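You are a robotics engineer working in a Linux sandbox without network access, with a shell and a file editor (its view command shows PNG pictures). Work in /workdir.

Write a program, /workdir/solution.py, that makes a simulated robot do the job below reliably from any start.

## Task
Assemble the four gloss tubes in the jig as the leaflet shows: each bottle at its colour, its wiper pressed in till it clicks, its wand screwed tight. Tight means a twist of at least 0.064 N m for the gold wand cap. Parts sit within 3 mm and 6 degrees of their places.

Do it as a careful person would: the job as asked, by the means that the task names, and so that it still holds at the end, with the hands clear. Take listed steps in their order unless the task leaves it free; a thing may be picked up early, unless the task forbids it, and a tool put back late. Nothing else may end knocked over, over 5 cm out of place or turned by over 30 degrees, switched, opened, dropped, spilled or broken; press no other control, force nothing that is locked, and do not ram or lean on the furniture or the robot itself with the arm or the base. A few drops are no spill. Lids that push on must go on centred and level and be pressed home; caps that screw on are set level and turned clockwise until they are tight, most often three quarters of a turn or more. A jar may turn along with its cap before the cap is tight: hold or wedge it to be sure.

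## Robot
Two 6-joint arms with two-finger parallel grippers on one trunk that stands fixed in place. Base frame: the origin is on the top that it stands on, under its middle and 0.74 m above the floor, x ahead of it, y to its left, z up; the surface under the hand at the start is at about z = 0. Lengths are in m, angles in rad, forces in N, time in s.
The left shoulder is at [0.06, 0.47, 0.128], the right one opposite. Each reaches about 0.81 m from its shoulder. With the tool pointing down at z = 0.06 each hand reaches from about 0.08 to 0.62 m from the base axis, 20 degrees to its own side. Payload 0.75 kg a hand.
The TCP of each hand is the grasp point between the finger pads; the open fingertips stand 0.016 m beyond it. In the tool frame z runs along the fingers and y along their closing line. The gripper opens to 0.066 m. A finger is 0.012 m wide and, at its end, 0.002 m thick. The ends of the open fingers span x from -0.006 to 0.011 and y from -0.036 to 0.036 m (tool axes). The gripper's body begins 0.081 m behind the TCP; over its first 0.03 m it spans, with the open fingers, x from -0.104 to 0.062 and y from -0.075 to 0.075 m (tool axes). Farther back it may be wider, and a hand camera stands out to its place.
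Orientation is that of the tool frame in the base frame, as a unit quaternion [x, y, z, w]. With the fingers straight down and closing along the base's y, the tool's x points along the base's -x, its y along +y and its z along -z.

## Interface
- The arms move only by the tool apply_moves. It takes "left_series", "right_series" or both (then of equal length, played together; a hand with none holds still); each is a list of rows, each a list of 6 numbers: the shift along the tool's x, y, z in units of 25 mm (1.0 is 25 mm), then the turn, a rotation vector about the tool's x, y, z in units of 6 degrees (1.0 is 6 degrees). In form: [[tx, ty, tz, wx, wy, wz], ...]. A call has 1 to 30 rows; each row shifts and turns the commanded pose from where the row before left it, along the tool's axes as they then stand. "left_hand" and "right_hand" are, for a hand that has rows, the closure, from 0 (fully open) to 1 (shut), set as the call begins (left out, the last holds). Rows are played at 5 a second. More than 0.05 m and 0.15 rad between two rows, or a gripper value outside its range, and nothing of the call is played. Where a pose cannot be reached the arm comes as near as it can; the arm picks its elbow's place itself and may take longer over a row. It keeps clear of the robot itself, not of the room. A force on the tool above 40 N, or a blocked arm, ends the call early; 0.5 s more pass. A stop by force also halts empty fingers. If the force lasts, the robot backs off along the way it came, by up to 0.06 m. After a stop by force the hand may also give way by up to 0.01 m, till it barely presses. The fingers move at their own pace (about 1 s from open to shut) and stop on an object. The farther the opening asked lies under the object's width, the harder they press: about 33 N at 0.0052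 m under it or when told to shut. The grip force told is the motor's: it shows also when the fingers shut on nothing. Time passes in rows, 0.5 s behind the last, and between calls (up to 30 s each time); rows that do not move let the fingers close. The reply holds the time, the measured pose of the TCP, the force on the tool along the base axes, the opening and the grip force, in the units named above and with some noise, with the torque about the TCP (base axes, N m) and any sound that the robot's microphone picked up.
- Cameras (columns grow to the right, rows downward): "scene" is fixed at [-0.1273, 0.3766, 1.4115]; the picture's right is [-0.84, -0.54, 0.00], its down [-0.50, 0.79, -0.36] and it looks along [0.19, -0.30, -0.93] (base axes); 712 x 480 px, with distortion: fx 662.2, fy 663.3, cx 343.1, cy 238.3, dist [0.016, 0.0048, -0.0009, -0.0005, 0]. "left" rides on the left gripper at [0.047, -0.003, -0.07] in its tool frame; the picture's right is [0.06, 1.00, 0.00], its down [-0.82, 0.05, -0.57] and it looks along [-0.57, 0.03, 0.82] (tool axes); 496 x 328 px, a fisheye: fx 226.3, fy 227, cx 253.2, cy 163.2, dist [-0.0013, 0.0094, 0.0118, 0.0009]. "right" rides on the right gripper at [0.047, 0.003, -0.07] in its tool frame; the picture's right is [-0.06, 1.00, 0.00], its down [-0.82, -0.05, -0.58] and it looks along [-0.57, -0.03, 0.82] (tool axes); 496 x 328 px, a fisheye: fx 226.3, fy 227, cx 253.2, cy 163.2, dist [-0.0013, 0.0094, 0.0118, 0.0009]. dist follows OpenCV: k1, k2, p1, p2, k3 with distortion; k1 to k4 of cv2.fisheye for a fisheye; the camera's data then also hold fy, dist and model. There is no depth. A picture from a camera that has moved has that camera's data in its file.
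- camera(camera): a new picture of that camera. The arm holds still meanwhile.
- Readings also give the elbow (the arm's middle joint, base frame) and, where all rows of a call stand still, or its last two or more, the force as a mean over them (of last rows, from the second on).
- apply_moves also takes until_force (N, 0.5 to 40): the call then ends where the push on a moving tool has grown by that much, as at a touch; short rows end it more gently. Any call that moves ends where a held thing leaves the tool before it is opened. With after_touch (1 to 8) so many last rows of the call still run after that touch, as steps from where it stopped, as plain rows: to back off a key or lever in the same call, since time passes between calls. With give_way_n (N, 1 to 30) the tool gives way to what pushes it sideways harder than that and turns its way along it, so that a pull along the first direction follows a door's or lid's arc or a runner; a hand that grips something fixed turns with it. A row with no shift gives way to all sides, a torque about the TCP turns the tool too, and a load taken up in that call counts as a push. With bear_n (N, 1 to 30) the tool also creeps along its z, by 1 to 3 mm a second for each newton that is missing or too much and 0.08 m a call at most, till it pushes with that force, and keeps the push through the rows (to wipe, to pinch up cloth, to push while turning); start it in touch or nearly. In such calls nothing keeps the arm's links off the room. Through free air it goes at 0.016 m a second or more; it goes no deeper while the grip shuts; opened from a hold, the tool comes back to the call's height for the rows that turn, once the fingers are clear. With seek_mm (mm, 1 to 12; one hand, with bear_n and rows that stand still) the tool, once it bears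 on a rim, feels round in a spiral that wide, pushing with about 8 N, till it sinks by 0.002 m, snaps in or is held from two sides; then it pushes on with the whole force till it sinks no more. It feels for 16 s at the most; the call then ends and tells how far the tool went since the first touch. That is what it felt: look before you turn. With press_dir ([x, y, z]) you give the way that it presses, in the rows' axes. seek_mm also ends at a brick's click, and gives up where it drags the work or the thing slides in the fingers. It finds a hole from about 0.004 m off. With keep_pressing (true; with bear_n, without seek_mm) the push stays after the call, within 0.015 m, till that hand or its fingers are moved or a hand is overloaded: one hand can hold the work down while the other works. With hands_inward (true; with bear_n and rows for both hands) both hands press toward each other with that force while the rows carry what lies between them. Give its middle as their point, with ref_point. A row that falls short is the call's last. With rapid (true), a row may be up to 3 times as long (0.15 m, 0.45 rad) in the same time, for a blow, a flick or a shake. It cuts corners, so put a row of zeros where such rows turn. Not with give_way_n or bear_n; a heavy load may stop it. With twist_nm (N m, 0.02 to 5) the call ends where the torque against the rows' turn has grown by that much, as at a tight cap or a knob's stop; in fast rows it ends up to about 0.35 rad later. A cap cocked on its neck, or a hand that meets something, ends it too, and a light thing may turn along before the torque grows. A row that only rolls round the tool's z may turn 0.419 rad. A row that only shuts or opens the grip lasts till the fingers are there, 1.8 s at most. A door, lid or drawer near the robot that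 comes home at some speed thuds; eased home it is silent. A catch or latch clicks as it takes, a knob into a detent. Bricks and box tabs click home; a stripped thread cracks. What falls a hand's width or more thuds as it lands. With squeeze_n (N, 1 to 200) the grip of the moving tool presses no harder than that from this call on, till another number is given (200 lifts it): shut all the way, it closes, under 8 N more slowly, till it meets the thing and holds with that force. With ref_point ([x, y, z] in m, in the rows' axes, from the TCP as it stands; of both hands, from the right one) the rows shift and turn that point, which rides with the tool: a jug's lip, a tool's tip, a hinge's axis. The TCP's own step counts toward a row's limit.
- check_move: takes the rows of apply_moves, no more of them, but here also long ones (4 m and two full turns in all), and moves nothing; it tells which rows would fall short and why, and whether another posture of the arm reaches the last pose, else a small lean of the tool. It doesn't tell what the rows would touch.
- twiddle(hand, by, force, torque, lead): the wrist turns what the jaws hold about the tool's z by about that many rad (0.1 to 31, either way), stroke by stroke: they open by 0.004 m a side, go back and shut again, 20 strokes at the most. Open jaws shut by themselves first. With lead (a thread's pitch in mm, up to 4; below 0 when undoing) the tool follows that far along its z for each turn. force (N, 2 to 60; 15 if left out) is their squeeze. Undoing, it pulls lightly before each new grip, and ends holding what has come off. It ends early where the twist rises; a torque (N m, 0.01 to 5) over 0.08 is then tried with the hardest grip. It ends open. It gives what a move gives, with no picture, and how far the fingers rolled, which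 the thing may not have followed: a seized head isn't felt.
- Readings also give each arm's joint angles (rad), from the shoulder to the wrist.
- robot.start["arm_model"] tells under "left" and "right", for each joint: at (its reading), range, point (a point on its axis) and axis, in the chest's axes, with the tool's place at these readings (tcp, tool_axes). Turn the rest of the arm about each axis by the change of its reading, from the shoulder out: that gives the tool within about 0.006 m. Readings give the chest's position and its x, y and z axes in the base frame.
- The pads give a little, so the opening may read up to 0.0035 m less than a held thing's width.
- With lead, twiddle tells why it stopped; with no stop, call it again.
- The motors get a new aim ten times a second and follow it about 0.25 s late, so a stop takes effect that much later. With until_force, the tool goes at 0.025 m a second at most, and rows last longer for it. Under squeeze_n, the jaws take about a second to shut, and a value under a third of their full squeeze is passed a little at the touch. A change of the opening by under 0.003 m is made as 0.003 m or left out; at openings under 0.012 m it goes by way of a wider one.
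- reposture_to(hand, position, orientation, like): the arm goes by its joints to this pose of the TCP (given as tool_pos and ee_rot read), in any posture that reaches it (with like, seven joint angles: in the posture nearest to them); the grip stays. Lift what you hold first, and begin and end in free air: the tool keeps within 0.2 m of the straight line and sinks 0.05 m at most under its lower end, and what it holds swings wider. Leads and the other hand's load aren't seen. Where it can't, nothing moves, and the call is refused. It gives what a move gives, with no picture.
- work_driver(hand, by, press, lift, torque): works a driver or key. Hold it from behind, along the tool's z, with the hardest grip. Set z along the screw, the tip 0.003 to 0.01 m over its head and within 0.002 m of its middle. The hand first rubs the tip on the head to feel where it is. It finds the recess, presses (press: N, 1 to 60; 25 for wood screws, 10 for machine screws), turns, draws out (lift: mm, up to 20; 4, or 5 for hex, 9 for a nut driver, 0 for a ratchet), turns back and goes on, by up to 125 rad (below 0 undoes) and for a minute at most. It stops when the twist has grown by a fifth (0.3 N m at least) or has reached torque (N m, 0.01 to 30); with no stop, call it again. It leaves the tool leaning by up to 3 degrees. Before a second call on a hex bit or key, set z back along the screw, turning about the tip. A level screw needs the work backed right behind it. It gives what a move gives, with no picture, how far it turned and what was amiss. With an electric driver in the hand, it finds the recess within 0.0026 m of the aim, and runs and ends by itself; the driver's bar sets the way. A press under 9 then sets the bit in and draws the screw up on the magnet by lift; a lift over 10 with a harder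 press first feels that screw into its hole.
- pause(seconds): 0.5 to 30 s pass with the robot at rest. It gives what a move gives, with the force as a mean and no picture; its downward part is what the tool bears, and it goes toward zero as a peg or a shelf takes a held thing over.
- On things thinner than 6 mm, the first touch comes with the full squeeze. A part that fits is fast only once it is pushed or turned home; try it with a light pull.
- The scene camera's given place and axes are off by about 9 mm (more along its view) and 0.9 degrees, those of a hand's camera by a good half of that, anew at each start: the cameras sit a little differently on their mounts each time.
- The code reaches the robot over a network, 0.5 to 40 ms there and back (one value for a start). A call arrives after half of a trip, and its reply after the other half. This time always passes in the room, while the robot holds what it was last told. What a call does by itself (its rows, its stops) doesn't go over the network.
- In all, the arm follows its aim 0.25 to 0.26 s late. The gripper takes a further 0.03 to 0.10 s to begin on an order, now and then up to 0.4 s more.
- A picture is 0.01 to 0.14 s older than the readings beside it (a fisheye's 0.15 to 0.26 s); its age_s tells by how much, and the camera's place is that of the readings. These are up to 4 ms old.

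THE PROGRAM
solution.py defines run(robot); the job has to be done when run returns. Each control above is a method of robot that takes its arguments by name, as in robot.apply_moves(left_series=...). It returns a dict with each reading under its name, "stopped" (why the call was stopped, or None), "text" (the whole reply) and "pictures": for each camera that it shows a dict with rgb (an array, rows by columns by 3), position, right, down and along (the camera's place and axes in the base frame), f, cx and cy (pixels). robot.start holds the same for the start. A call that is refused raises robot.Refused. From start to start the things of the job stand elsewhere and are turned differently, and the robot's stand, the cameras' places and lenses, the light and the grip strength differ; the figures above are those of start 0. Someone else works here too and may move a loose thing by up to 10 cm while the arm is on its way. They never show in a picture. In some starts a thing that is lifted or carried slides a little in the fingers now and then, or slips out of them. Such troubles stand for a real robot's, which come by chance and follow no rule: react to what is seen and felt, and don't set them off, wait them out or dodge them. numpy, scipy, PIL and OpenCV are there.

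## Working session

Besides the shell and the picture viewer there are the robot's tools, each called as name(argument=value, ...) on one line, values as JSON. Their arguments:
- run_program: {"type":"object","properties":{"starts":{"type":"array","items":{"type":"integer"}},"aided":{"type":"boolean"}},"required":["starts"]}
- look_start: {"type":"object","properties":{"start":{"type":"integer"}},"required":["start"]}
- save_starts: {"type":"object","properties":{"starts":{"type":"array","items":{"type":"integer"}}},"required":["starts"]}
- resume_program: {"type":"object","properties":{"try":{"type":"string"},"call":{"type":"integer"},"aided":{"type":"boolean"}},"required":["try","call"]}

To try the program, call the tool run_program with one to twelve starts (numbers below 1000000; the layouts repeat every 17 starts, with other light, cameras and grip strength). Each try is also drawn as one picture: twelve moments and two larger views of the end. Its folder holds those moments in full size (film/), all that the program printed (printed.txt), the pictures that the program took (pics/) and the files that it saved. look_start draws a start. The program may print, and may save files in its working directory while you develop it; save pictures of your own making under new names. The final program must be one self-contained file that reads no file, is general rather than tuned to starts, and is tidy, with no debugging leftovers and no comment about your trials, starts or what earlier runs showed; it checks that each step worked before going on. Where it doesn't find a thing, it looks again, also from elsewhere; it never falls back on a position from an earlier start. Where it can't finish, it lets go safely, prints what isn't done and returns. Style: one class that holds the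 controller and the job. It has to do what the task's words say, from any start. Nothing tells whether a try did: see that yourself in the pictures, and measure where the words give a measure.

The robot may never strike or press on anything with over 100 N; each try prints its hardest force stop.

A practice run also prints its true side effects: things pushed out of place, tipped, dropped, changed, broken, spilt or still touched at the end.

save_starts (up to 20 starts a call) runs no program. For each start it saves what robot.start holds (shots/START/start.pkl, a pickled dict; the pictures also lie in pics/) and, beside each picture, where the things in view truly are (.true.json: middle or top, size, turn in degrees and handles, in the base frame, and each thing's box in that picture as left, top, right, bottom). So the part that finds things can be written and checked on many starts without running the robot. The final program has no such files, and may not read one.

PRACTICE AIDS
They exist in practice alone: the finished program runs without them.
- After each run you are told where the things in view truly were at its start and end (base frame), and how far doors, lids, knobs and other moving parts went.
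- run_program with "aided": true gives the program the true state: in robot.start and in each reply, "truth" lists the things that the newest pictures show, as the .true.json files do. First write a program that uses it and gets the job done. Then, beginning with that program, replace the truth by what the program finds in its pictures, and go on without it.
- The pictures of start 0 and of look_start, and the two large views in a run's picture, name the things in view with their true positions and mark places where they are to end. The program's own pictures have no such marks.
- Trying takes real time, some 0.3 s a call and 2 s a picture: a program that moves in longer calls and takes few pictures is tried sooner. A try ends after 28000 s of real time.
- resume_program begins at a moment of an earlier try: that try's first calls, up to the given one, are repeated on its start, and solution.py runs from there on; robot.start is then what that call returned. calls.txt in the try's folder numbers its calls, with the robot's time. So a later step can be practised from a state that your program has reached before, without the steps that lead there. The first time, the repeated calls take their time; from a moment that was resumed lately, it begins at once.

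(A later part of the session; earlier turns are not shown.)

run_program(starts=[1,2,4,6,7,8,9,10,14,16], aided=true)

```text
start 1: the program ran to its end; ended at 1027 s after 832 calls; force stops 0; side effects: none; picture: runs/014_start1/film.png
truly, at the start (base frame, m): capping jig middle [0.268, 0.073, 0.017], turned -90.0 degrees; pink gloss bottle middle [0.319, 0.282, 0.043], turned -95.0 degrees; red gloss bottle middle [0.16, 0.344, 0.037], turned 138.0 degrees; orange gloss bottle middle [0.131, 0.113, 0.037], turned 90.0 degrees; purple gloss bottle middle [0.324, 0.346, 0.043], turned -95.0 degrees; neck wiper middle [0.187, -0.089, 0.006], turned -141.0 degrees; gold wand cap middle [0.374, -0.282, 0.011], turned -143.0 degrees; neck wiper middle [0.158, -0.194, 0.006], turned -57.0 degrees; gold wand cap middle [0.35, -0.035, 0.011], turned -14.0 degrees; neck wiper middle [0.199, -0.238, 0.006], turned -110.0 degrees; gold wand cap middle [0.407, -0.265, 0.011], turned 67.0 degrees; neck wiper middle [0.212, -0.334, 0.006], turned -154.0 degrees; gold wand cap middle [0.377, -0.154, 0.01], turned 129.0 degrees; gloss tube leaflet middle [0.518, 0.072, 0.133], turned -90.0 degrees; wand rack middle [0.288, -0.198, 0.034], turned -90.0 degrees; black air hose middle [0.443, -0.295, 0.004]
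truly, at the end (base frame, m): capping jig middle [0.268, 0.073, 0.017], turned -90.0 degrees; pink gloss bottle middle [0.276, 0.16, 0.047], turned -90.0 degrees; red gloss bottle middle [0.276, 0.102, 0.047], turned 179.0 degrees; orange gloss bottle middle [0.276, 0.044, 0.047], turned 89.0 degrees; purple gloss bottle middle [0.276, -0.014, 0.047], turned -91.0 degrees; gold wand cap middle [0.276, -0.014, 0.061], turned -66.0 degrees; gold wand cap middle [0.276, 0.044, 0.061], turned 172.0 degrees; gold wand cap middle [0.276, 0.16, 0.061], turned 28.0 degrees; gold wand cap middle [0.276, 0.102, 0.061], turned -150.0 degrees; bottle board middle [0.288, 0.317, 0.008], turned -95.0 degrees; wand rack middle [0.288, -0.198, 0.034], turned -90.0 degrees; blue air hose middle [0.443, 0.441, 0.004]; black air hose middle [0.443, -0.295, 0.004]; black hose plug middle [0.465, -0.407, 0.007], turned 0.0 degrees; blue hose plug middle [0.421, 0.552, 0.007], turned 180.0 degrees; black hose plug middle [0.506, -0.407, 0.007], turned 0.0 degrees
The purple tube is finished.
The orange tube is finished.
The red tube is finished.
The pink tube is finished.

start 2: the program ran to its end; ended at 1048 s after 861 calls; force stops 0; side effects: none; picture: runs/014_start2/film.png
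truly, at the start (base frame, m): capping jig middle [0.268, 0.073, 0.017], turned -90.0 degrees; pink gloss bottle middle [0.393, 0.169, 0.037], turned -35.0 degrees; red gloss bottle middle [0.257, 0.358, 0.043], turned -95.0 degrees; orange gloss bottle middle [0.251, 0.295, 0.043], turned -95.0 degrees; purple gloss bottle middle [0.321, 0.353, 0.043], turned -95.0 degrees; neck wiper middle [0.083, -0.139, 0.006], turned -16.0 degrees; gold wand cap middle [0.307, -0.344, 0.011], turned 157.0 degrees; neck wiper middle [0.146, -0.232, 0.006], turned -161.0 degrees; gold wand cap middle [0.37, -0.164, 0.01], turned -78.0 degrees; neck wiper middle [0.115, -0.279, 0.006], turned 179.0 degrees; gold wand cap middle [0.223, -0.359, 0.01], turned -174.0 degrees; neck wiper middle [0.187, -0.205, 0.006], turned -102.0 degrees; gold wand cap middle [0.124, -0.081, 0.01], turned 71.0 degrees; wand rack middle [0.288, -0.198, 0.034], turned -90.0 degrees; gloss tube leaflet middle [0.557, 0.052, 0.133], turned -95.0 degrees; black air hose middle [0.443, -0.295, 0.004]
truly, at the end (base frame, m): capping jig middle [0.268, 0.073, 0.017], turned -90.0 degrees; pink gloss bottle middle [0.276, 0.16, 0.047], turned -91.0 degrees; red gloss bottle middle [0.276, 0.102, 0.047], turned -91.0 degrees; orange gloss bottle middle [0.276, 0.044, 0.047], turned -91.0 degrees; purple gloss bottle middle [0.276, -0.014, 0.047], turned -91.0 degrees; gold wand cap middle [0.276, -0.014, 0.061], turned -146.0 degrees; gold wand cap middle [0.276, 0.16, 0.061], turned 157.0 degrees; gold wand cap middle [0.276, 0.044, 0.061], turned -154.0 degrees; gold wand cap middle [0.276, 0.102, 0.061], turned -154.0 degrees; bottle board middle [0.284, 0.324, 0.008], turned -95.0 degrees; wand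 rack middle [0.288, -0.198, 0.034], turned -90.0 degrees; black hose plug middle [0.421, -0.407, 0.007], turned 0.0 degrees; blue air hose middle [0.443, 0.44, 0.004]; black air hose middle [0.443, -0.295, 0.004]; black hose plug middle [0.465, -0.407, 0.007], turned 0.0 degrees; blue hose plug middle [0.421, 0.552, 0.007], turned 180.0 degrees
The purple tube is finished.
The orange tube is finished.
The red tube is finished.
The pink tube is finished.

start 4: the program ran to its end; ended at 1602 s after 1107 calls; force stops 0; side effects: air hose black1 b was pushed out of place; picture: runs/014_start4/film.png
truly, at the start (base frame, m): capping jig middle [0.268, 0.073, 0.017], turned -90.0 degrees; pink gloss bottle middle [0.354, 0.208, 0.037], turned 33.0 degrees; red gloss bottle middle [0.181, 0.391, 0.037], turned 62.0 degrees; orange gloss bottle middle [0.123, 0.296, 0.037], turned -2.0 degrees; purple gloss bottle middle [0.326, 0.357, 0.043], turned -88.0 degrees; neck wiper middle [0.16, -0.066, 0.006], turned 81.0 degrees; gold wand cap middle [0.283, -0.095, 0.011], turned 157.0 degrees; neck wiper middle [0.237, -0.2, 0.014], turned -176.0 degrees; gold wand cap middle [0.307, -0.365, 0.01], turned 144.0 degrees; neck wiper middle [0.151, -0.314, 0.006], turned 133.0 degrees; gold wand cap middle [0.371, -0.161, 0.011], turned -13.0 degrees; neck wiper middle [0.154, -0.234, 0.006], turned -95.0 degrees; gold wand cap middle [0.38, -0.336, 0.011], turned -95.0 degrees; wand rack middle [0.288, -0.198, 0.034], turned -90.0 degrees; gloss tube leaflet middle [0.539, 0.032, 0.133], turned -92.0 degrees; black air hose middle [0.443, -0.295, 0.004]
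truly, at the end (base frame, m): capping jig middle [0.268, 0.073, 0.017], turned -90.0 degrees; pink gloss bottle middle [0.276, 0.16, 0.047], turned -1.0 degrees; red gloss bottle middle [0.276, 0.102, 0.047], turned 91.0 degrees; orange gloss bottle middle [0.276, 0.044, 0.047], turned 0.0 degrees; purple gloss bottle middle [0.276, -0.014, 0.047], turned -90.0 degrees; neck wiper middle [0.276, 0.044, 0.08], turned 136.0 degrees; gold wand cap middle [0.276, 0.16, 0.061], turned 152.0 degrees; gold wand cap middle [0.276, -0.014, 0.061], turned -142.0 degrees; gold wand cap middle [0.431, 0.066, 0.011], turned -19.0 degrees; gold wand cap middle [0.276, 0.102, 0.061], turned 173.0 degrees; bottle board middle [0.295, 0.324, 0.008], turned -88.0 degrees; wand rack middle [0.287, -0.198, 0.034], turned -90.0 degrees; blue air hose middle [0.443, 0.44, 0.004]; blue hose plug middle [0.421, 0.552, 0.007], turned 180.0 degrees; black hose plug middle [0.504, -0.408, 0.007], turned -28.0 degrees; blue air hose middle [0.528, 0.44, 0.004]
Setback: the wiper is not where it was
Setback: no wiper can be taken where it lies
Setback: the wiper is not where it was
Setback: the wiper doesn't go in
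Setback: the wiper is not where it was
Setback: no wiper can be taken where it lies
Setback: the wiper is not where it was
Setback: the wiper is not where it was
Setback: the wand is not where it was
Setback: the wand is not where it was
The purple tube is finished.
The orange tube is not finished: it has no wiper.
The red tube is finished.
The pink tube is finished.

start 6: the program ran to its end; ended at 1122 s after 904 calls; force stops 0; side effects: none; picture: runs/014_start6/film.png
truly, at the start (base frame, m): capping jig middle [0.268, 0.073, 0.017], turned -90.0 degrees; pink gloss bottle middle [0.349, 0.194, 0.037], turned -95.0 degrees; red gloss bottle middle [0.256, 0.344, 0.043], turned -90.0 degrees; orange gloss bottle middle [0.122, 0.272, 0.037], turned 74.0 degrees; purple gloss bottle middle [0.32, 0.344, 0.043], turned -90.0 degrees; neck wiper middle [0.199, -0.134, 0.006], turned 152.0 degrees; gold wand cap middle [0.357, -0.347, 0.01], turned -25.0 degrees; neck wiper middle [0.253, -0.172, 0.014], turned -90.0 degrees; gold wand cap middle [0.268, -0.069, 0.01], turned 171.0 degrees; neck wiper middle [0.234, -0.253, 0.014], turned -32.0 degrees; gold wand cap middle [0.355, 0.11, 0.011], turned -30.0 degrees; neck wiper middle [0.25, -0.289, 0.014], turned 85.0 degrees; gold wand cap middle [0.284, -0.123, 0.019], turned 37.0 degrees; gloss tube leaflet middle [0.524, 0.062, 0.133], turned -99.0 degrees; wand rack middle [0.288, -0.198, 0.034], turned -90.0 degrees; bottle board middle [0.288, 0.312, 0.008], turned -90.0 degrees
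truly, at the end (base frame, m): capping jig middle [0.268, 0.073, 0.017], turned -90.0 degrees; pink gloss bottle middle [0.276, 0.16, 0.047], turned -91.0 degrees; red gloss bottle middle [0.276, 0.102, 0.047], turned -90.0 degrees; orange gloss bottle middle [0.276, 0.045, 0.047], turned 90.0 degrees; purple gloss bottle middle [0.276, -0.014, 0.047], turned -90.0 degrees; gold wand cap middle [0.276, 0.102, 0.061], turned -160.0 degrees; gold wand cap middle [0.276, 0.16, 0.061], turned -160.0 degrees; gold wand cap middle [0.276, 0.045, 0.061], turned -142.0 degrees; gold wand cap middle [0.276, -0.014, 0.061], turned -127.0 degrees; bottle board middle [0.285, 0.313, 0.008], turned -89.0 degrees; wand rack middle [0.287, -0.199, 0.034], turned -89.0 degrees; black hose plug middle [0.421, -0.407, 0.007], turned 0.0 degrees; blue air hose middle [0.443, 0.441, 0.004]; black air hose middle [0.443, -0.295, 0.004]; black hose plug middle [0.465, -0.407, 0.007], turned 0.0 degrees; blue hose plug middle [0.421, 0.552, 0.007], turned 180.0 degrees
The purple tube is finished.
The orange tube is finished.
The red tube is finished.
The pink tube is finished.

start 7: the program ran to its end; ended at 1073 s after 887 calls; force stops 0; side effects: none; picture: runs/014_start7/film.png
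truly, at the start (base frame, m): capping jig middle [0.318, 0.023, 0.017], turned -90.0 degrees; pink gloss bottle middle [0.395, 0.222, 0.043], turned -73.0 degrees; red gloss bottle middle [0.156, 0.335, 0.037], turned 28.0 degrees; orange gloss bottle middle [0.186, 0.165, 0.037], turned -43.0 degrees; purple gloss bottle middle [0.377, 0.283, 0.043], turned -73.0 degrees; neck wiper middle [0.14, -0.13, 0.006], turned -100.0 degrees; gold wand cap middle [0.421, -0.313, 0.011], turned 146.0 degrees; neck wiper middle [0.281, -0.204, 0.014], turned -171.0 degrees; gold wand cap middle [0.33, -0.386, 0.011], turned -66.0 degrees; neck wiper middle [0.165, -0.381, 0.006], turned -64.0 degrees; gold wand cap middle [0.415, -0.349, 0.011], turned 138.0 degrees; neck wiper middle [0.215, -0.284, 0.006], turned 53.0 degrees; gold wand cap middle [0.378, -0.04, 0.011], turned 144.0 degrees; wand rack middle [0.338, -0.248, 0.034], turned -90.0 degrees; gloss tube leaflet middle [0.573, 0.047, 0.133], turned -89.0 degrees; bottle board middle [0.355, 0.243, 0.008], turned -73.0 degrees
truly, at the end (base frame, m): capping jig middle [0.318, 0.023, 0.017], turned -90.0 degrees; pink gloss bottle middle [0.326, 0.11, 0.047], turned -90.0 degrees; red gloss bottle middle [0.326, 0.052, 0.047], turned -1.0 degrees; orange gloss bottle middle [0.326, -0.006, 0.047], turned -1.0 degrees; purple gloss bottle middle [0.326, -0.064, 0.047], turned -91.0 degrees; gold wand cap middle [0.326, -0.006, 0.061], turned 170.0 degrees; gold wand cap middle [0.326, 0.11, 0.061], turned -171.0 degrees; gold wand cap middle [0.326, 0.052, 0.061], turned 50.0 degrees; gold wand cap middle [0.326, -0.064, 0.061], turned 156.0 degrees; wand rack middle [0.338, -0.248, 0.034], turned -90.0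 degrees; bottle board middle [0.353, 0.244, 0.008], turned -73.0 degrees; black hose plug middle [0.471, -0.457, 0.007], turned 0.0 degrees; blue air hose middle [0.493, 0.391, 0.004]; black air hose middle [0.493, -0.345, 0.004]; blue hose plug middle [0.471, 0.502, 0.007], turned 180.0 degrees; black hose plug middle [0.515, -0.457, 0.007], turned 0.0 degrees
Setback: the wiper is not where it was
Setback: the right arm was stopped
Setback: the right arm was stopped
Setback: the right arm was stopped
The purple tube is finished.
The orange tube is finished.
The red tube is finished.
The pink tube is finished.

start 8: the program ran to its end; ended at 1076 s after 908 calls; force stops 0; side effects: none; picture: runs/014_start8/film.png
truly, at the start (base frame, m): capping jig middle [0.268, 0.073, 0.017], turned -90.0 degrees; pink gloss bottle middle [0.372, 0.205, 0.037], turned -28.0 degrees; red gloss bottle middle [0.243, 0.342, 0.043], turned -79.0 degrees; orange gloss bottle middle [0.255, 0.279, 0.043], turned -79.0 degrees; purple gloss bottle middle [0.306, 0.354, 0.043], turned -79.0 degrees; neck wiper middle [0.153, -0.05, 0.006], turned -153.0 degrees; gold wand cap middle [0.405, -0.131, 0.011], turned -120.0 degrees; neck wiper middle [0.124, -0.318, 0.006], turned 58.0 degrees; gold wand cap middle [0.319, -0.313, 0.011], turned 89.0 degrees; neck wiper middle [0.154, -0.242, 0.006], turned -12.0 degrees; gold wand cap middle [0.379, 0.115, 0.01], turned 17.0 degrees; neck wiper middle [0.216, -0.276, 0.006], turned 87.0 degrees; gold wand cap middle [0.418, -0.053, 0.01], turned -82.0 degrees; wand rack middle [0.288, -0.198, 0.034], turned -90.0 degrees; bottle board middle [0.281, 0.316, 0.008], turned -79.0 degrees; gloss tube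 leaflet middle [0.538, 0.087, 0.133], turned -85.0 degrees
truly, at the end (base frame, m): capping jig middle [0.268, 0.073, 0.017], turned -90.0 degrees; pink gloss bottle middle [0.276, 0.16, 0.047], turned 0.0 degrees; red gloss bottle middle [0.276, 0.102, 0.047], turned -91.0 degrees; orange gloss bottle middle [0.276, 0.044, 0.047], turned -91.0 degrees; purple gloss bottle middle [0.276, -0.014, 0.047], turned -91.0 degrees; gold wand cap middle [0.276, 0.044, 0.061], turned -57.0 degrees; gold wand cap middle [0.276, 0.102, 0.061], turned -72.0 degrees; gold wand cap middle [0.276, 0.16, 0.061], turned -156.0 degrees; gold wand cap middle [0.276, -0.014, 0.061], turned 149.0 degrees; bottle board middle [0.279, 0.318, 0.008], turned -79.0 degrees; wand rack middle [0.288, -0.198, 0.034], turned -90.0 degrees; black hose plug middle [0.421, -0.407, 0.007], turned 0.0 degrees; blue air hose middle [0.443, 0.441, 0.004]; black air hose middle [0.443, -0.295, 0.004]; black hose plug middle [0.465, -0.407, 0.007], turned 0.0 degrees; blue hose plug middle [0.421, 0.552, 0.007], turned 180.0 degrees
Setback: the right arm was stopped on its way
The purple tube is finished.
The orange tube is finished.
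The red tube is finished.
The pink tube is finished.

start 9: the program ran to its end; ended at 2277 s after 1655 calls; force stops 30, the hardest at 68 N; side effects: none; picture: runs/014_start9/film.png
truly, at the start (base frame, m): capping jig middle [0.168, 0.073, 0.017], turned -90.0 degrees; pink gloss bottle middle [0.22, 0.28, 0.043], turned -90.0 degrees; red gloss bottle middle [-0.038, 0.302, 0.037], turned 1.0 degrees; orange gloss bottle middle [0.053, 0.178, 0.037], turned -14.0 degrees; purple gloss bottle middle [0.22, 0.344, 0.043], turned -90.0 degrees; neck wiper middle [0.182, -0.149, 0.014], turned 81.0 degrees; gold wand cap middle [0.163, -0.257, 0.019], turned 144.0 degrees; neck wiper middle [0.087, -0.291, 0.006], turned 141.0 degrees; gold wand cap middle [0.284, -0.312, 0.011], turned -129.0 degrees; neck wiper middle [0.119, -0.333, 0.006], turned -160.0 degrees; gold wand cap middle [0.294, -0.1, 0.011], turned -28.0 degrees; neck wiper middle [0.019, -0.282, 0.006], turned -144.0 degrees; gold wand cap middle [0.317, -0.194, 0.011], turned 74.0 degrees; blue air hose middle [0.428, 0.44, 0.004]; black hose plug middle [0.321, -0.407, 0.007], turned 0.0 degrees; blue air hose middle [0.343, 0.44, 0.004]
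truly, at the end (base frame, m): capping jig middle [0.168, 0.073, 0.017], turned -90.0 degrees; pink gloss bottle middle [0.176, 0.16, 0.047], turned -90.0 degrees; red gloss bottle middle [0.176, 0.102, 0.047], turned 0.0 degrees; orange gloss bottle middle [0.176, 0.044, 0.047], turned 0.0 degrees; purple gloss bottle middle [0.176, -0.014, 0.047], turned -90.0 degrees; gold wand cap middle [0.176, 0.16, 0.061], turned 159.0 degrees; neck wiper middle [0.176, 0.044, 0.078], turned 39.0 degrees; gold wand cap middle [0.19, 0.108, 0.076], turned 48.0 degrees; neck wiper middle [0.176, 0.102, 0.078], turned 60.0 degrees; gold wand cap middle [0.176, -0.014, 0.061], turned 68.0 degrees; gold wand cap middle [0.187, 0.058, 0.076], turned 50.0 degrees; black hose plug middle [0.321, -0.407, 0.007], turned 0.0 degrees; black air hose middle [0.343, -0.295, 0.004]; bottle board middle [0.187, 0.313, 0.008], turned -89.0 degrees; black hose plug middle [0.365, -0.407, 0.007], turned 0.0 degrees; blue air hose middle [0.343, 0.44, 0.004]
Setback: the wand is not where it was
Setback: no wand is in sight
Setback: the wand is not where it was
Setback: no wand is in sight
Setback: the wand is not where it was
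Setback: no wand is in sight
Setback: no wand is in sight
Setback: the fingers met something beside the wand
Setback: the wand is not where it was
Setback: the fingers met something beside the wand
Setback: the fingers met something beside the wand
Setback: the wand is not where it was
Setback: no wand is in sight
Setback: no wand is in sight
Setback: no wand is in sight
Setback: no wand is in sight
The purple tube is finished.
The orange tube is not finished: it has no wand.
The red tube is not finished: it has no wand.
The pink tube is finished.

start 10: the program ran to its end; ended at 1065 s after 881 calls; force stops 0; side effects: none; picture: runs/014_start10/film.png
truly, at the start (base frame, m): capping jig middle [0.318, 0.023, 0.017], turned -90.0 degrees; pink gloss bottle middle [0.445, 0.148, 0.037], turned -85.0 degrees; red gloss bottle middle [0.306, 0.294, 0.043], turned -90.0 degrees; orange gloss bottle middle [0.306, 0.23, 0.043], turned -90.0 degrees; purple gloss bottle middle [0.37, 0.294, 0.043], turned -90.0 degrees; neck wiper middle [0.235, -0.181, 0.006], turned 16.0 degrees; gold wand cap middle [0.341, -0.142, 0.011], turned -33.0 degrees; neck wiper middle [0.191, -0.357, 0.006], turned -24.0 degrees; gold wand cap middle [0.445, -0.219, 0.01], turned 177.0 degrees; neck wiper middle [0.21, -0.225, 0.006], turned -49.0 degrees; gold wand cap middle [0.463, -0.304, 0.011], turned 79.0 degrees; neck wiper middle [0.205, -0.32, 0.006], turned 56.0 degrees; gold wand cap middle [0.427, -0.111, 0.01], turned 100.0 degrees; wand rack middle [0.338, -0.248, 0.034], turned -90.0 degrees; bottle board middle [0.338, 0.262, 0.008], turned -90.0 degrees; gloss tube leaflet middle [0.588, 0.063, 0.133], turned -90.0 degrees
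truly, at the end (base frame, m): capping jig middle [0.318, 0.023, 0.017], turned -90.0 degrees; pink gloss bottle middle [0.326, 0.11, 0.047], turned -90.0 degrees; red gloss bottle middle [0.326, 0.052, 0.047], turned -90.0 degrees; orange gloss bottle middle [0.326, -0.006, 0.047], turned -91.0 degrees; purple gloss bottle middle [0.326, -0.064, 0.047], turned 180.0 degrees; gold wand cap middle [0.326, 0.11, 0.061], turned -141.0 degrees; gold wand cap middle [0.326, -0.006, 0.061], turned 179.0 degrees; gold wand cap middle [0.326, -0.064, 0.061], turned 67.0 degrees; gold wand cap middle [0.326, 0.052, 0.061], turned -148.0 degrees; bottle board middle [0.334, 0.264, 0.008], turned -89.0 degrees; wand rack middle [0.338, -0.249, 0.034], turned -90.0 degrees; blue air hose middle [0.493, 0.391, 0.004]; black hose plug middle [0.471, -0.457, 0.007], turned 1.0 degrees; black air hose middle [0.492, -0.345, 0.004]; blue hose plug middle [0.471, 0.502, 0.007], turned 180.0 degrees; black hose plug middle [0.515, -0.457, 0.007], turned 0.0 degrees
The purple tube is finished.
The orange tube is finished.
The red tube is finished.
The pink tube is finished.

start 14: the program ran to its end; ended at 1136 s after 887 calls; force stops 0; side effects: none; picture: runs/014_start14/film.png
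truly, at the start (base frame, m): capping jig middle [0.218, 0.073, 0.017], turned -90.0 degrees; pink gloss bottle middle [0.331, 0.205, 0.037], turned 47.0 degrees; red gloss bottle middle [0.195, 0.358, 0.043], turned -92.0 degrees; orange gloss bottle middle [0.193, 0.294, 0.043], turned -92.0 degrees; purple gloss bottle middle [0.259, 0.356, 0.043], turned -92.0 degrees; gold wand cap middle [0.322, -0.155, 0.01], turned -117.0 degrees; gold wand cap middle [0.381, -0.209, 0.011], turned -108.0 degrees; neck wiper middle [0.19, -0.184, 0.014], turned -54.0 degrees; gold wand cap middle [0.306, 0.003, 0.01], turned -100.0 degrees; neck wiper middle [0.13, -0.33, 0.006], turned -61.0 degrees; gold wand cap middle [0.249, -0.134, 0.018], turned -90.0 degrees; wand rack middle [0.238, -0.198, 0.034], turned -90.0 degrees; gloss tube leaflet middle [0.496, 0.055, 0.133], turned -85.0 degrees; black air hose middle [0.393, -0.295, 0.004]; bottle board middle [0.226, 0.325, 0.008], turned -92.0 degrees; black air hose middle [0.478, -0.295, 0.004]
truly, at the end (base frame, m): capping jig middle [0.218, 0.073, 0.017], turned -90.0 degrees; pink gloss bottle middle [0.226, 0.16, 0.047], turned 0.0 degrees; red gloss bottle middle [0.226, 0.102, 0.047], turned -91.0 degrees; orange gloss bottle middle [0.226, 0.044, 0.047], turned -91.0 degrees; purple gloss bottle middle [0.226, -0.014, 0.047], turned -91.0 degrees; gold wand cap middle [0.226, 0.044, 0.061], turned -47.0 degrees; gold wand cap middle [0.226, 0.102, 0.061], turned 155.0 degrees; gold wand cap middle [0.226, -0.014, 0.061], turned 44.0 degrees; gold wand cap middle [0.226, 0.16, 0.061], turned -146.0 degrees; bottle board middle [0.225, 0.327, 0.008], turned -92.0 degrees; black hose plug middle [0.371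, -0.407, 0.007], turned 0.0 degrees; wand rack middle [0.238, -0.198, 0.034], turned -90.0 degrees; black air hose middle [0.393, -0.295, 0.004]; black hose plug middle [0.415, -0.407, 0.007], turned 0.0 degrees; blue air hose middle [0.393, 0.44, 0.004]; black hose plug middle [0.456, -0.407, 0.007], turned 0.0 degrees
The purple tube is finished.
The orange tube is finished.
The red tube is finished.
The pink tube is finished.

start 16: the program ran to its end; ended at 1119 s after 898 calls; force stops 0; side effects: none; picture: runs/014_start16/film.png
truly, at the start (base frame, m): capping jig middle [0.268, 0.073, 0.017], turned -90.0 degrees; pink gloss bottle middle [0.364, 0.163, 0.037], turned 87.0 degrees; red gloss bottle middle [0.159, 0.359, 0.037], turned 19.0 degrees; orange gloss bottle middle [0.119, 0.154, 0.037], turned -103.0 degrees; purple gloss bottle middle [0.322, 0.348, 0.043], turned -93.0 degrees; neck wiper middle [0.26, -0.145, 0.014], turned -109.0 degrees; gold wand cap middle [0.228, -0.115, 0.015], turned 169.0 degrees; neck wiper middle [0.123, -0.289, 0.006], turned -116.0 degrees; gold wand cap middle [0.27, -0.07, 0.01], turned 173.0 degrees; neck wiper middle [0.182, -0.215, 0.006], turned -85.0 degrees; gold wand cap middle [0.36, 0.074, 0.01], turned -113.0 degrees; neck wiper middle [0.167, -0.274, 0.006], turned 77.0 degrees; gold wand cap middle [0.297, -0.32, 0.019], turned -167.0 degrees; wand rack middle [0.288, -0.198, 0.034], turned -90.0 degrees; gloss tube leaflet middle [0.528, 0.048, 0.133], turned -89.0 degrees; black air hose middle [0.443, -0.295, 0.004]
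truly, at the end (base frame, m): capping jig middle [0.268, 0.073, 0.017], turned -90.0 degrees; pink gloss bottle middle [0.276, 0.16, 0.047], turned 89.0 degrees; red gloss bottle middle [0.276, 0.102, 0.047], turned -1.0 degrees; orange gloss bottle middle [0.276, 0.044, 0.047], turned -91.0 degrees; purple gloss bottle middle [0.276, -0.014, 0.047], turned -91.0 degrees; gold wand cap middle [0.276, 0.044, 0.061], turned -89.0 degrees; gold wand cap middle [0.276, 0.16, 0.061], turned -174.0 degrees; gold wand cap middle [0.276, -0.014, 0.061], turned 149.0 degrees; gold wand cap middle [0.276, 0.102, 0.061], turned -138.0 degrees; bottle board middle [0.288, 0.318, 0.008], turned -92.0 degrees; wand rack middle [0.29, -0.198, 0.034], turned -89.0 degrees; black hose plug middle [0.421, -0.407, 0.007], turned 0.0 degrees; black air hose middle [0.443, -0.295, 0.004]; blue air hose middle [0.443, 0.441, 0.004]; black hose plug middle [0.465, -0.407, 0.007], turned 0.0 degrees; black hose plug middle [0.506, -0.407, 0.007], turned 0.0 degrees
Setback: the wiper doesn't go in
The purple tube is finished.
The orange tube is finished.
The red tube is finished.
The pink tube is finished.
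```

```bash
cd /workdir; sort -k2 -n mem.txt | tail -2; cat > lg.sh <<'E'
#!/bin/bash
# lg.sh run from to
awk -v a=$2 -v b=$3 '$1>=a && $1<=b' runs/$1/dev.txt | grep -v ' settle ' | awk '/ roll /{printf "%s(%s) ", $NF, $5; next}{print}' | sed -E 's/ +/ /g' | cut -c1-${4:-190}
E
chmod +x lg.sh; for s in 4 7 8 9 16; do echo == $s; grep -E '!! advance|#' runs/014_start$s/dev.txt | grep -v snap | sed -E 's/ +/ /g' | cut -c1-150 | head -24; done
```

```text
bash: line 154: setsid: command not found
== 4
 370 481 132 !! advance the wiper is not where it was shares 
 379 494 164 !! advance no wiper can be taken where it lies shares 
 436 613 191 !! advance the wiper is not where it was shares 
 558 785 228 !! advance the wiper doesn't go in shares 
 574 813 237 !! advance the wiper is not where it was shares 
 585 832 273 !! advance no wiper can be taken where it lies shares 
 638 945 302 !! advance the wiper is not where it was shares 
 663 1000 320 # stopped in row 1 (right hand): the held thing left the tool; the commanded pose is now the measured one ['stopped in row 1 (right hand
 664 1001 320 # stopped in row 4 (right hand): the held thing left the tool; the commanded pose is now the measured one ['stopped in row 4 (right hand
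 664 1001 320 !! advance the wiper is not where it was shares 
 754 1138 362 !! advance the wand is not where it was shares 
 805 1242 414 !! advance the wand is not where it was shares 
== 7
 248 321 107 !! advance the wiper is not where it was shares 
 287 380 126 # None ["right hand out of reach, approached as far as the arm can: row 5 (row 5: the arm would meet the robot's body; short by 0.012 m a
 287 380 126 !! advance the right arm was stopped shares 
 292 387 129 # None ["right hand out of reach, approached as far as the arm can: row 1 (row 1: the arm would meet the robot's body; short by 0.004 m a
 292 387 129 !! advance the right arm was stopped shares 
 298 395 132 # None ["right hand out of reach, approached as far as the arm can: row 3 (row 3: the arm would meet the robot's body; short by 0.01 m an
 298 395 132 !! advance the right arm was stopped shares 
== 8
 497 618 163 # stopped in row 5 (right hand): the held thing left the tool; the commanded pose is now the measured one ['stopped in row 5 (right hand)
 497 618 163 !! advance the right arm was stopped on its way shares 
== 9
 720 1000 285 !! advance the wand is not where it was shares 
 780 1098 306 # stopped in row 9 (left hand): the force on the tool passed its limit at 52 N (the readings are from after the stop); the commanded pos
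 784 1103 307 # stopped in row 5 (left hand): the force on the tool passed its limit at 61 N (the readings are from after the stop); the commanded pos
 785 1105 308 # stopped in row 3 (left hand): the force on the tool passed its limit at 52 N (the readings are from after the stop); the commanded pos
 798 1120 310 # stopped in row 5 (left hand): the force on the tool passed its limit at 53 N (the readings are from after the stop); the commanded pos
 798 1120 313 !! advance no wand is in sight shares 
 868 1217 334 !! advance the wand is not where it was shares 
 876 1228 334 # stopped in row 6 (left hand): the force on the tool passed its limit at 40 N (the readings are from after the stop); the commanded pos
 933 1306 350 # stopped in row 5 (left hand): the force on the tool passed its limit at 43 N (the readings are from after the stop); the commanded pos
 943 1331 358 # stopped in row 21 (left hand): the force on the tool passed its limit at 48 N (the readings are from after the stop); the commanded po
 947 1334 358 # stopped in row 4 (left hand): the force on the tool passed its limit at 68 N (the readings are from after the stop); the commanded pos
 947 1334 359 !! advance no wand is in sight shares 
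 998 1403 370 # stopped in row 11 (left hand): the force on the tool passed its limit at 41 N (the readings are from after the stop); the commanded po
1002 1408 370 # stopped in row 5 (left hand): the force on the tool passed its limit at 55 N (the readings are from after the stop); the commanded pos
1003 1410 371 # stopped in row 2 (left hand): the force on the tool passed its limit at 48 N (the readings are from after the stop); the commanded pos
1007 1414 372 # stopped in row 4 (left hand): the force on the tool passed its limit at 47 N (the readings are from after the stop); the commanded pos
1033 1448 381 !! advance the wand is not where it was shares 
1035 1452 381 # stopped in row 8 (left hand): the force on the tool passed its limit at 53 N (the readings are from after the stop); the commanded pos
1092 1533 397 # stopped in row 13 (left hand): the force on the tool passed its limit at 40 N (the readings are from after the stop); the commanded po
1093 1534 398 # stopped in row 5 (left hand): the force on the tool passed its limit at 40 N (the readings are from after the stop); the commanded pos
1094 1535 398 # stopped in row 4 (left hand): the force on the tool passed its limit at 57 N (the readings are from after the stop); the commanded pos
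1095 1537 398 # stopped in row 3 (left hand): the force on the tool passed its limit at 60 N (the readings are from after the stop); the commanded pos
1110 1552 402 !! advance no wand is in sight shares 
1162 1628 417 # stopped in row 9 (left hand): the force on the tool passed its limit at 46 N (the readings are from after the stop); the commanded pos
== 16
 348 444 123 !! advance the wiper doesn't go in shares 
```

View /workdir/runs/014_start9/film.png

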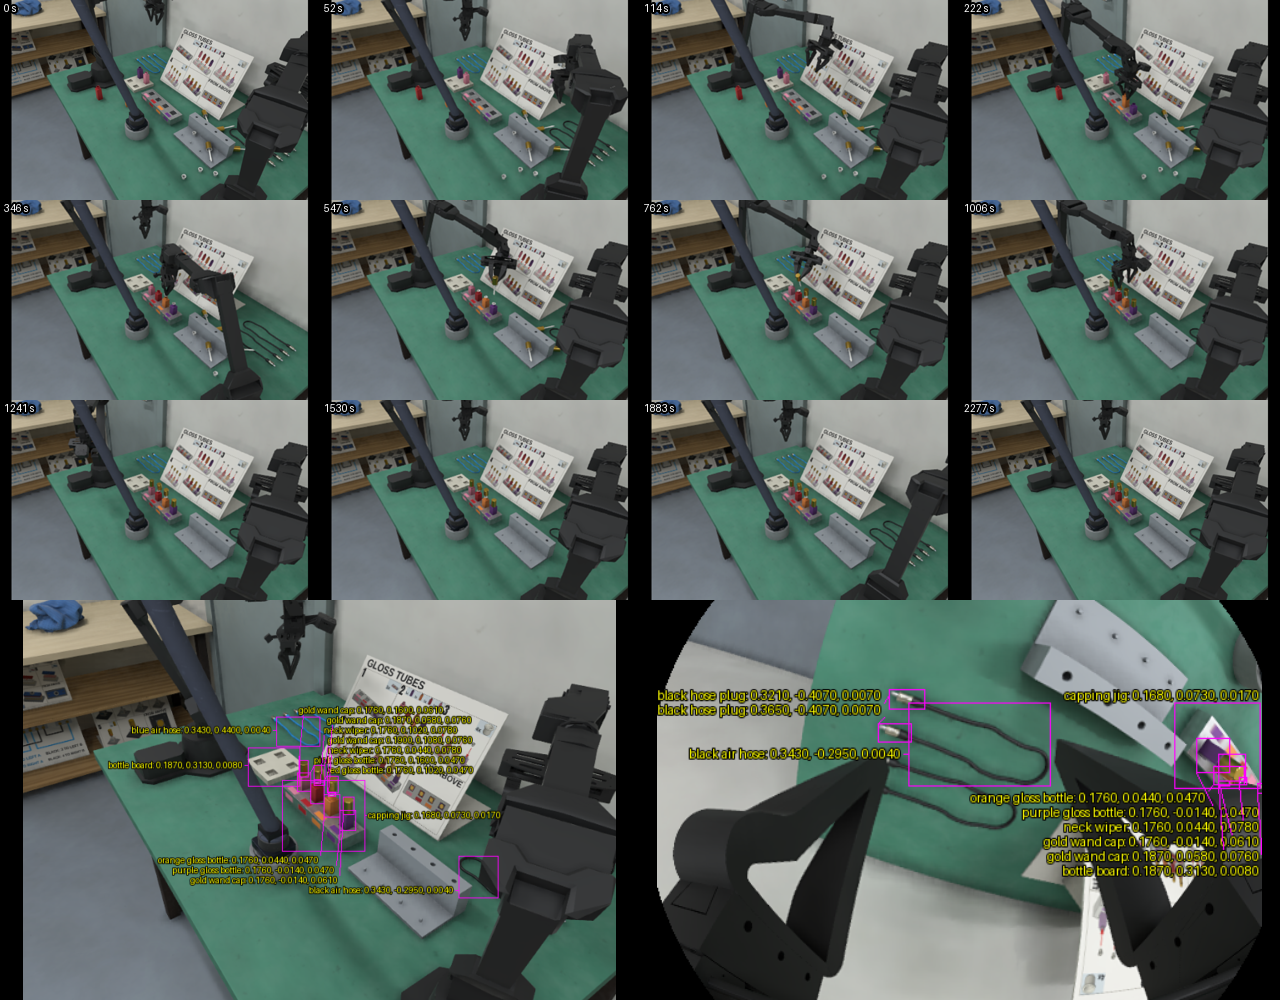

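```bash
cd /workdir && grep -n 'advance' runs/014_start9/dev.txt | sed -n 12,22p | cut -c1-80; ./lg.sh 014_start9 560 800 | cut -c1-175
```

```text
229: 381  507  140  advance pink
240: 396  521  143  advance purple
267: 430  562  152  advance orange
308: 498  667  177  advance red
363: 575  780  208  advance pink
403: 640  908  270  advance purple
474: 716  989  281  advance orange
479: 720 1000  285    !! advance the wand is not where it was shares 
481: 720 1000  285  advance orange
494: 798 1120  313    !! advance no wand is in sight shares 
496: 798 1120  313  advance orange
 560 766 205 push True [-3.2 1. -1.8] F [3.7 0.3 5.6]
 561 767 205 push True [-5. 3. -5.2] F [ 7.2 -1.8 8. ]
 566 771 206 push True [-0.1 0.2 -0.1] F [0.6 0.3 2. ]
 567 772 206 push True [-0.3 0.1 0. ] F [ 0.7 -0.7 2.5]
 568 774 206 push True [-0.3 0.3 -0.1] F [ 0.4 -0.7 2.1]
 569 775 206 push True [-0.6 0.4 0.5] F [ 1.4 -1.6 2.9]
 570 776 206 push True [-3.1 0.7 -1.6] F [3.7 0.4 6.9]
 571 776 206 push True [ -3.5 2.2 -10.8] F [ 5.8 4.9 21.6]
 572 778 206 fingers 29 -> 28.9 
 575 780 208 see_tube red err [3.6 2.2 0.2] tilt 1/0 yaw -0.1 sh 0.56/376 last 0.36/117 n10
 575 780 208 seated red 4 True sh 0.49/80 last 0.49/80 n1
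 575 780 208 advance pink
 575 780 208 fetch wand
 575 780 249 take wand@[ 180. -234. 19.] right a90 h-34 o13 lean0 side0 c5.0
 579 820 249 see_again wand True err [-0.1 0. -0.5] tilt 90/90 sh 0.86/125 last 0.58/121 n9
 582 823 250 see_again wand True err [ 0. 0.2 -1.1] tilt 89/90 sh 0.85/121 last 0.83/121 n9
 588 828 250 push True [-1.8 0.1 -1.4] F [-0.3 1. 3.5]
 590 830 250 fingers 0 -> 5.7 
 591 832 250 put_down right
 595 843 251 see_in_hand wand slid [ 0.5 -0.1 0.9] [-0. -1.6 0.3] | err [ 2.4 0. -0.4] tilt 92/97 w4.6 sh 0.69/84 last 0.69/84 n1
 601 849 251 push True [-0.8 0.4 -0.3] F [ 1. -0.2 3.8]
 602 850 251 fingers 13 -> 13.5 
 603 851 251 fetch wand
 603 851 257 take wand@[260. 0. 11.] left a70 h16 o29 lean25 side-15 c3.7
 607 865 258 see_again wand True err [ 2.3 -0.2 0.1] tilt 90/90 sh 0.89/146 last 0.89/146 n9
 613 873 261 see_again wand True err [ 2.4 -0.5 -0. ] tilt 90/90 sh 0.86/142 last 0.86/141 n9
 617 876 261 push True [ 2.2 0.6 -1. ] F [0.3 0.9 7.5]
 620 879 261 fingers 0 -> 20.8 
 624 888 262 see_in_hand wand slid [ 0.2 0. -1.1] [ 0. -0.8 0.1] | err [2.7 0. 0. ] tilt 1/2 w20.8 sh 0.91/109 last 0.91/109 n1
 624 888 265 see_tube pink err [ 3.5 0.1 -0.4] tilt 0/0 yaw -0.7 sh 0.72/177 last 0.68/127 n10
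 628 894 265 see_in_hand wand slid [ 0.1 0. -0.9] [-0. -1.2 -0. ] | err [ 3.1 -0.5 -0.6] tilt 0/0 w20.8 sh 0.76/110 last 0.76/110 n1
 628 894 267 see_tube pink err [3.3 0. 0. ] tilt 0/0 yaw -0.7 sh 0.71/198 last 0.59/119 n10
 628 894 267 lower left
 631 899 267 push True [ 0.3 0.4 -0.2] F [-0.3 -0.2 2.7]
 632 900 267 push True [ 0.4 0.6 -0.8] F [-0.6 -1.4 2.5]
 633 901 267 push True [ 0.2 -0.2 0.2] F [-0.5 -1.3 1.8]
 634 902 268 push True [ 0.1 -0. -0.1] F [-1.6 -2.4 2. ]
 635 903 268 push True [-0.1 -0.8 1.2] F [-0.5 -0.2 2.6]
 636 904 268 push True [ 0.1 -0.3 -0.3] F [-1.7 1.1 5.1]
 637 905 268 fingers 29 -> 28.9 
 640 908 270 see_tube pink err [ 3.4 0.4 -0.4] tilt 0/0 yaw -0.7 sh 0.71/249 last 0.65/120 n10
 640 908 270 seated pink 4 True sh 0.73/80 last 0.73/80 n1
 640 908 270 advance purple
 640 908 270 screw purple
 644 919 273 see_tube purple err [ 2.6 0.3 -0.9] tilt 0/0 yaw -0.5 sh 0.73/116 last 0.73/116 n10
 644 919 273 seated purple 4 True sh 0.81/80 last 0.81/80 n1
 647 924 276 see_tube purple err [ 2.6 0.5 -0.7] tilt 0/0 yaw -0.4 sh 0.79/117 last 0.79/117 n10
 652 932 276 fingers 37 -> 37.5 
-0.04(-2.59) 0.07(0.05) 0.03(0.05) 656 937 276 fingers 0 -> 20.5 
0.03(0.33) 0.00(0.33) -0.01(0.33) 0.02(0.33) 0.00(0.33) 0.04(0.33) -0.02(0.33) 0.03(0.33) 0.04(0.33) 0.04(0.33) -0.02(0.33) 0.03(0.33) 0.04(0.33) 0.02(0.33) 0.02(0.33) 0.02(0.
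-0.01(-5.61) -0.02(0.05) 0.03(0.05) 679 958 277 fingers 0 -> 21.1 
0.01(0.33) 0.01(0.33) 0.03(0.33) -0.01(0.33) 0.00(0.33) 0.03(0.33) 0.00(0.33) 0.00(0.33) -0.01(0.33) 0.03(0.33) -0.01(0.33) -0.02(0.33) -0.02(0.33) -0.03(0.33) 0.03(0.33) 0.03
0.02(-5.61) 0.01(0.05) 0.00(0.05) 703 979 277 fingers 0 -> 20.3 
0.04(0.33) 0.03(0.33) 0.03(0.33) 0.07(0.33) 0.27(0.33) 0.35(0.10) 0.30(0.10) 0.29(0.10) 0.36(0.10) 713 987 277 fingers 37 -> 37.0 
 716 989 281 see_tube purple err [ 2.3 1.1 -0.6] tilt 0/0 yaw -0.3 sh 0.59/110 last 0.59/110 n10
 716 989 281 seated purple 5 True sh 0.59/80 last 0.59/80 n1
 716 989 281 advance orange
 716 989 281 screw orange
 720 1000 285 see_tube orange err [ 2.8 0.2 -0.1] tilt 0/0 yaw -0.5 sh 0.52/396 last 0.20/110 n10
 720 1000 285 seated orange 4 False sh 0.07/80 last 0.07/80 n1
 720 1000 285 !! screw the wand is not where it was shares 
 720 1000 285 !! advance the wand is not where it was shares 
 720 1000 285 recover
 720 1000 285 advance orange
 729 1016 290 take_stock missing ['wand'] hints [('wand', array([129. , 181.7, 11. ]))] sh 0.38/3 last 0.20/77 n5
 729 1016 290 fetch wand
 729 1016 290 look_everywhere
 778 1081 306 take_stock missing ['wand'] hints [('wand', array([450.7, 486.5, 11. ])), ('wand', array([367.6, 572.9, 11. ])), ('wand', array([367.2, 486.7, 11. ]))] sh 0.41/4
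 780 1098 306 # stopped in row 9 (left hand): the force on the tool passed its limit at 52 N (the readings are from after the stop); the commanded pose is now the measured one
 784 1103 307 # stopped in row 5 (left hand): the force on the tool passed its limit at 61 N (the readings are from after the stop); the commanded pose is now the measured one
 784 1103 308 take_stock missing ['wand'] hints [('wand', array([366.9, 490.1, 11. ])), ('wand', array([403.2, 385.3, 11. ]))] sh 0.38/105 last 0.28/162 n10
 785 1105 308 # stopped in row 3 (left hand): the force on the tool passed its limit at 52 N (the readings are from after the stop); the commanded pose is now the measured one
 791 1111 310 take_stock missing ['wand'] hints [('wand', array([315.9, 429.9, 11. ]))] sh 0.46/80 last 0.44/220 n10
 798 1120 310 # stopped in row 5 (left hand): the force on the tool passed its limit at 53 N (the readings are from after the stop); the commanded pose is now the measured one
 798 1120 313 take_stock missing ['wand'] hints [('wand', array([452.6, 461.5, 11. ]))] sh 0.36/269 last 0.36/269 n10
 798 1120 313 !! fetch no wand is in sight shares 
 798 1120 313 !! advance no wand is in sight shares 
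 798 1120 313 recover
 798 1120 313 advance orange
 798 1120 313 fetch wand
 798 1120 313 look_everywhere
```

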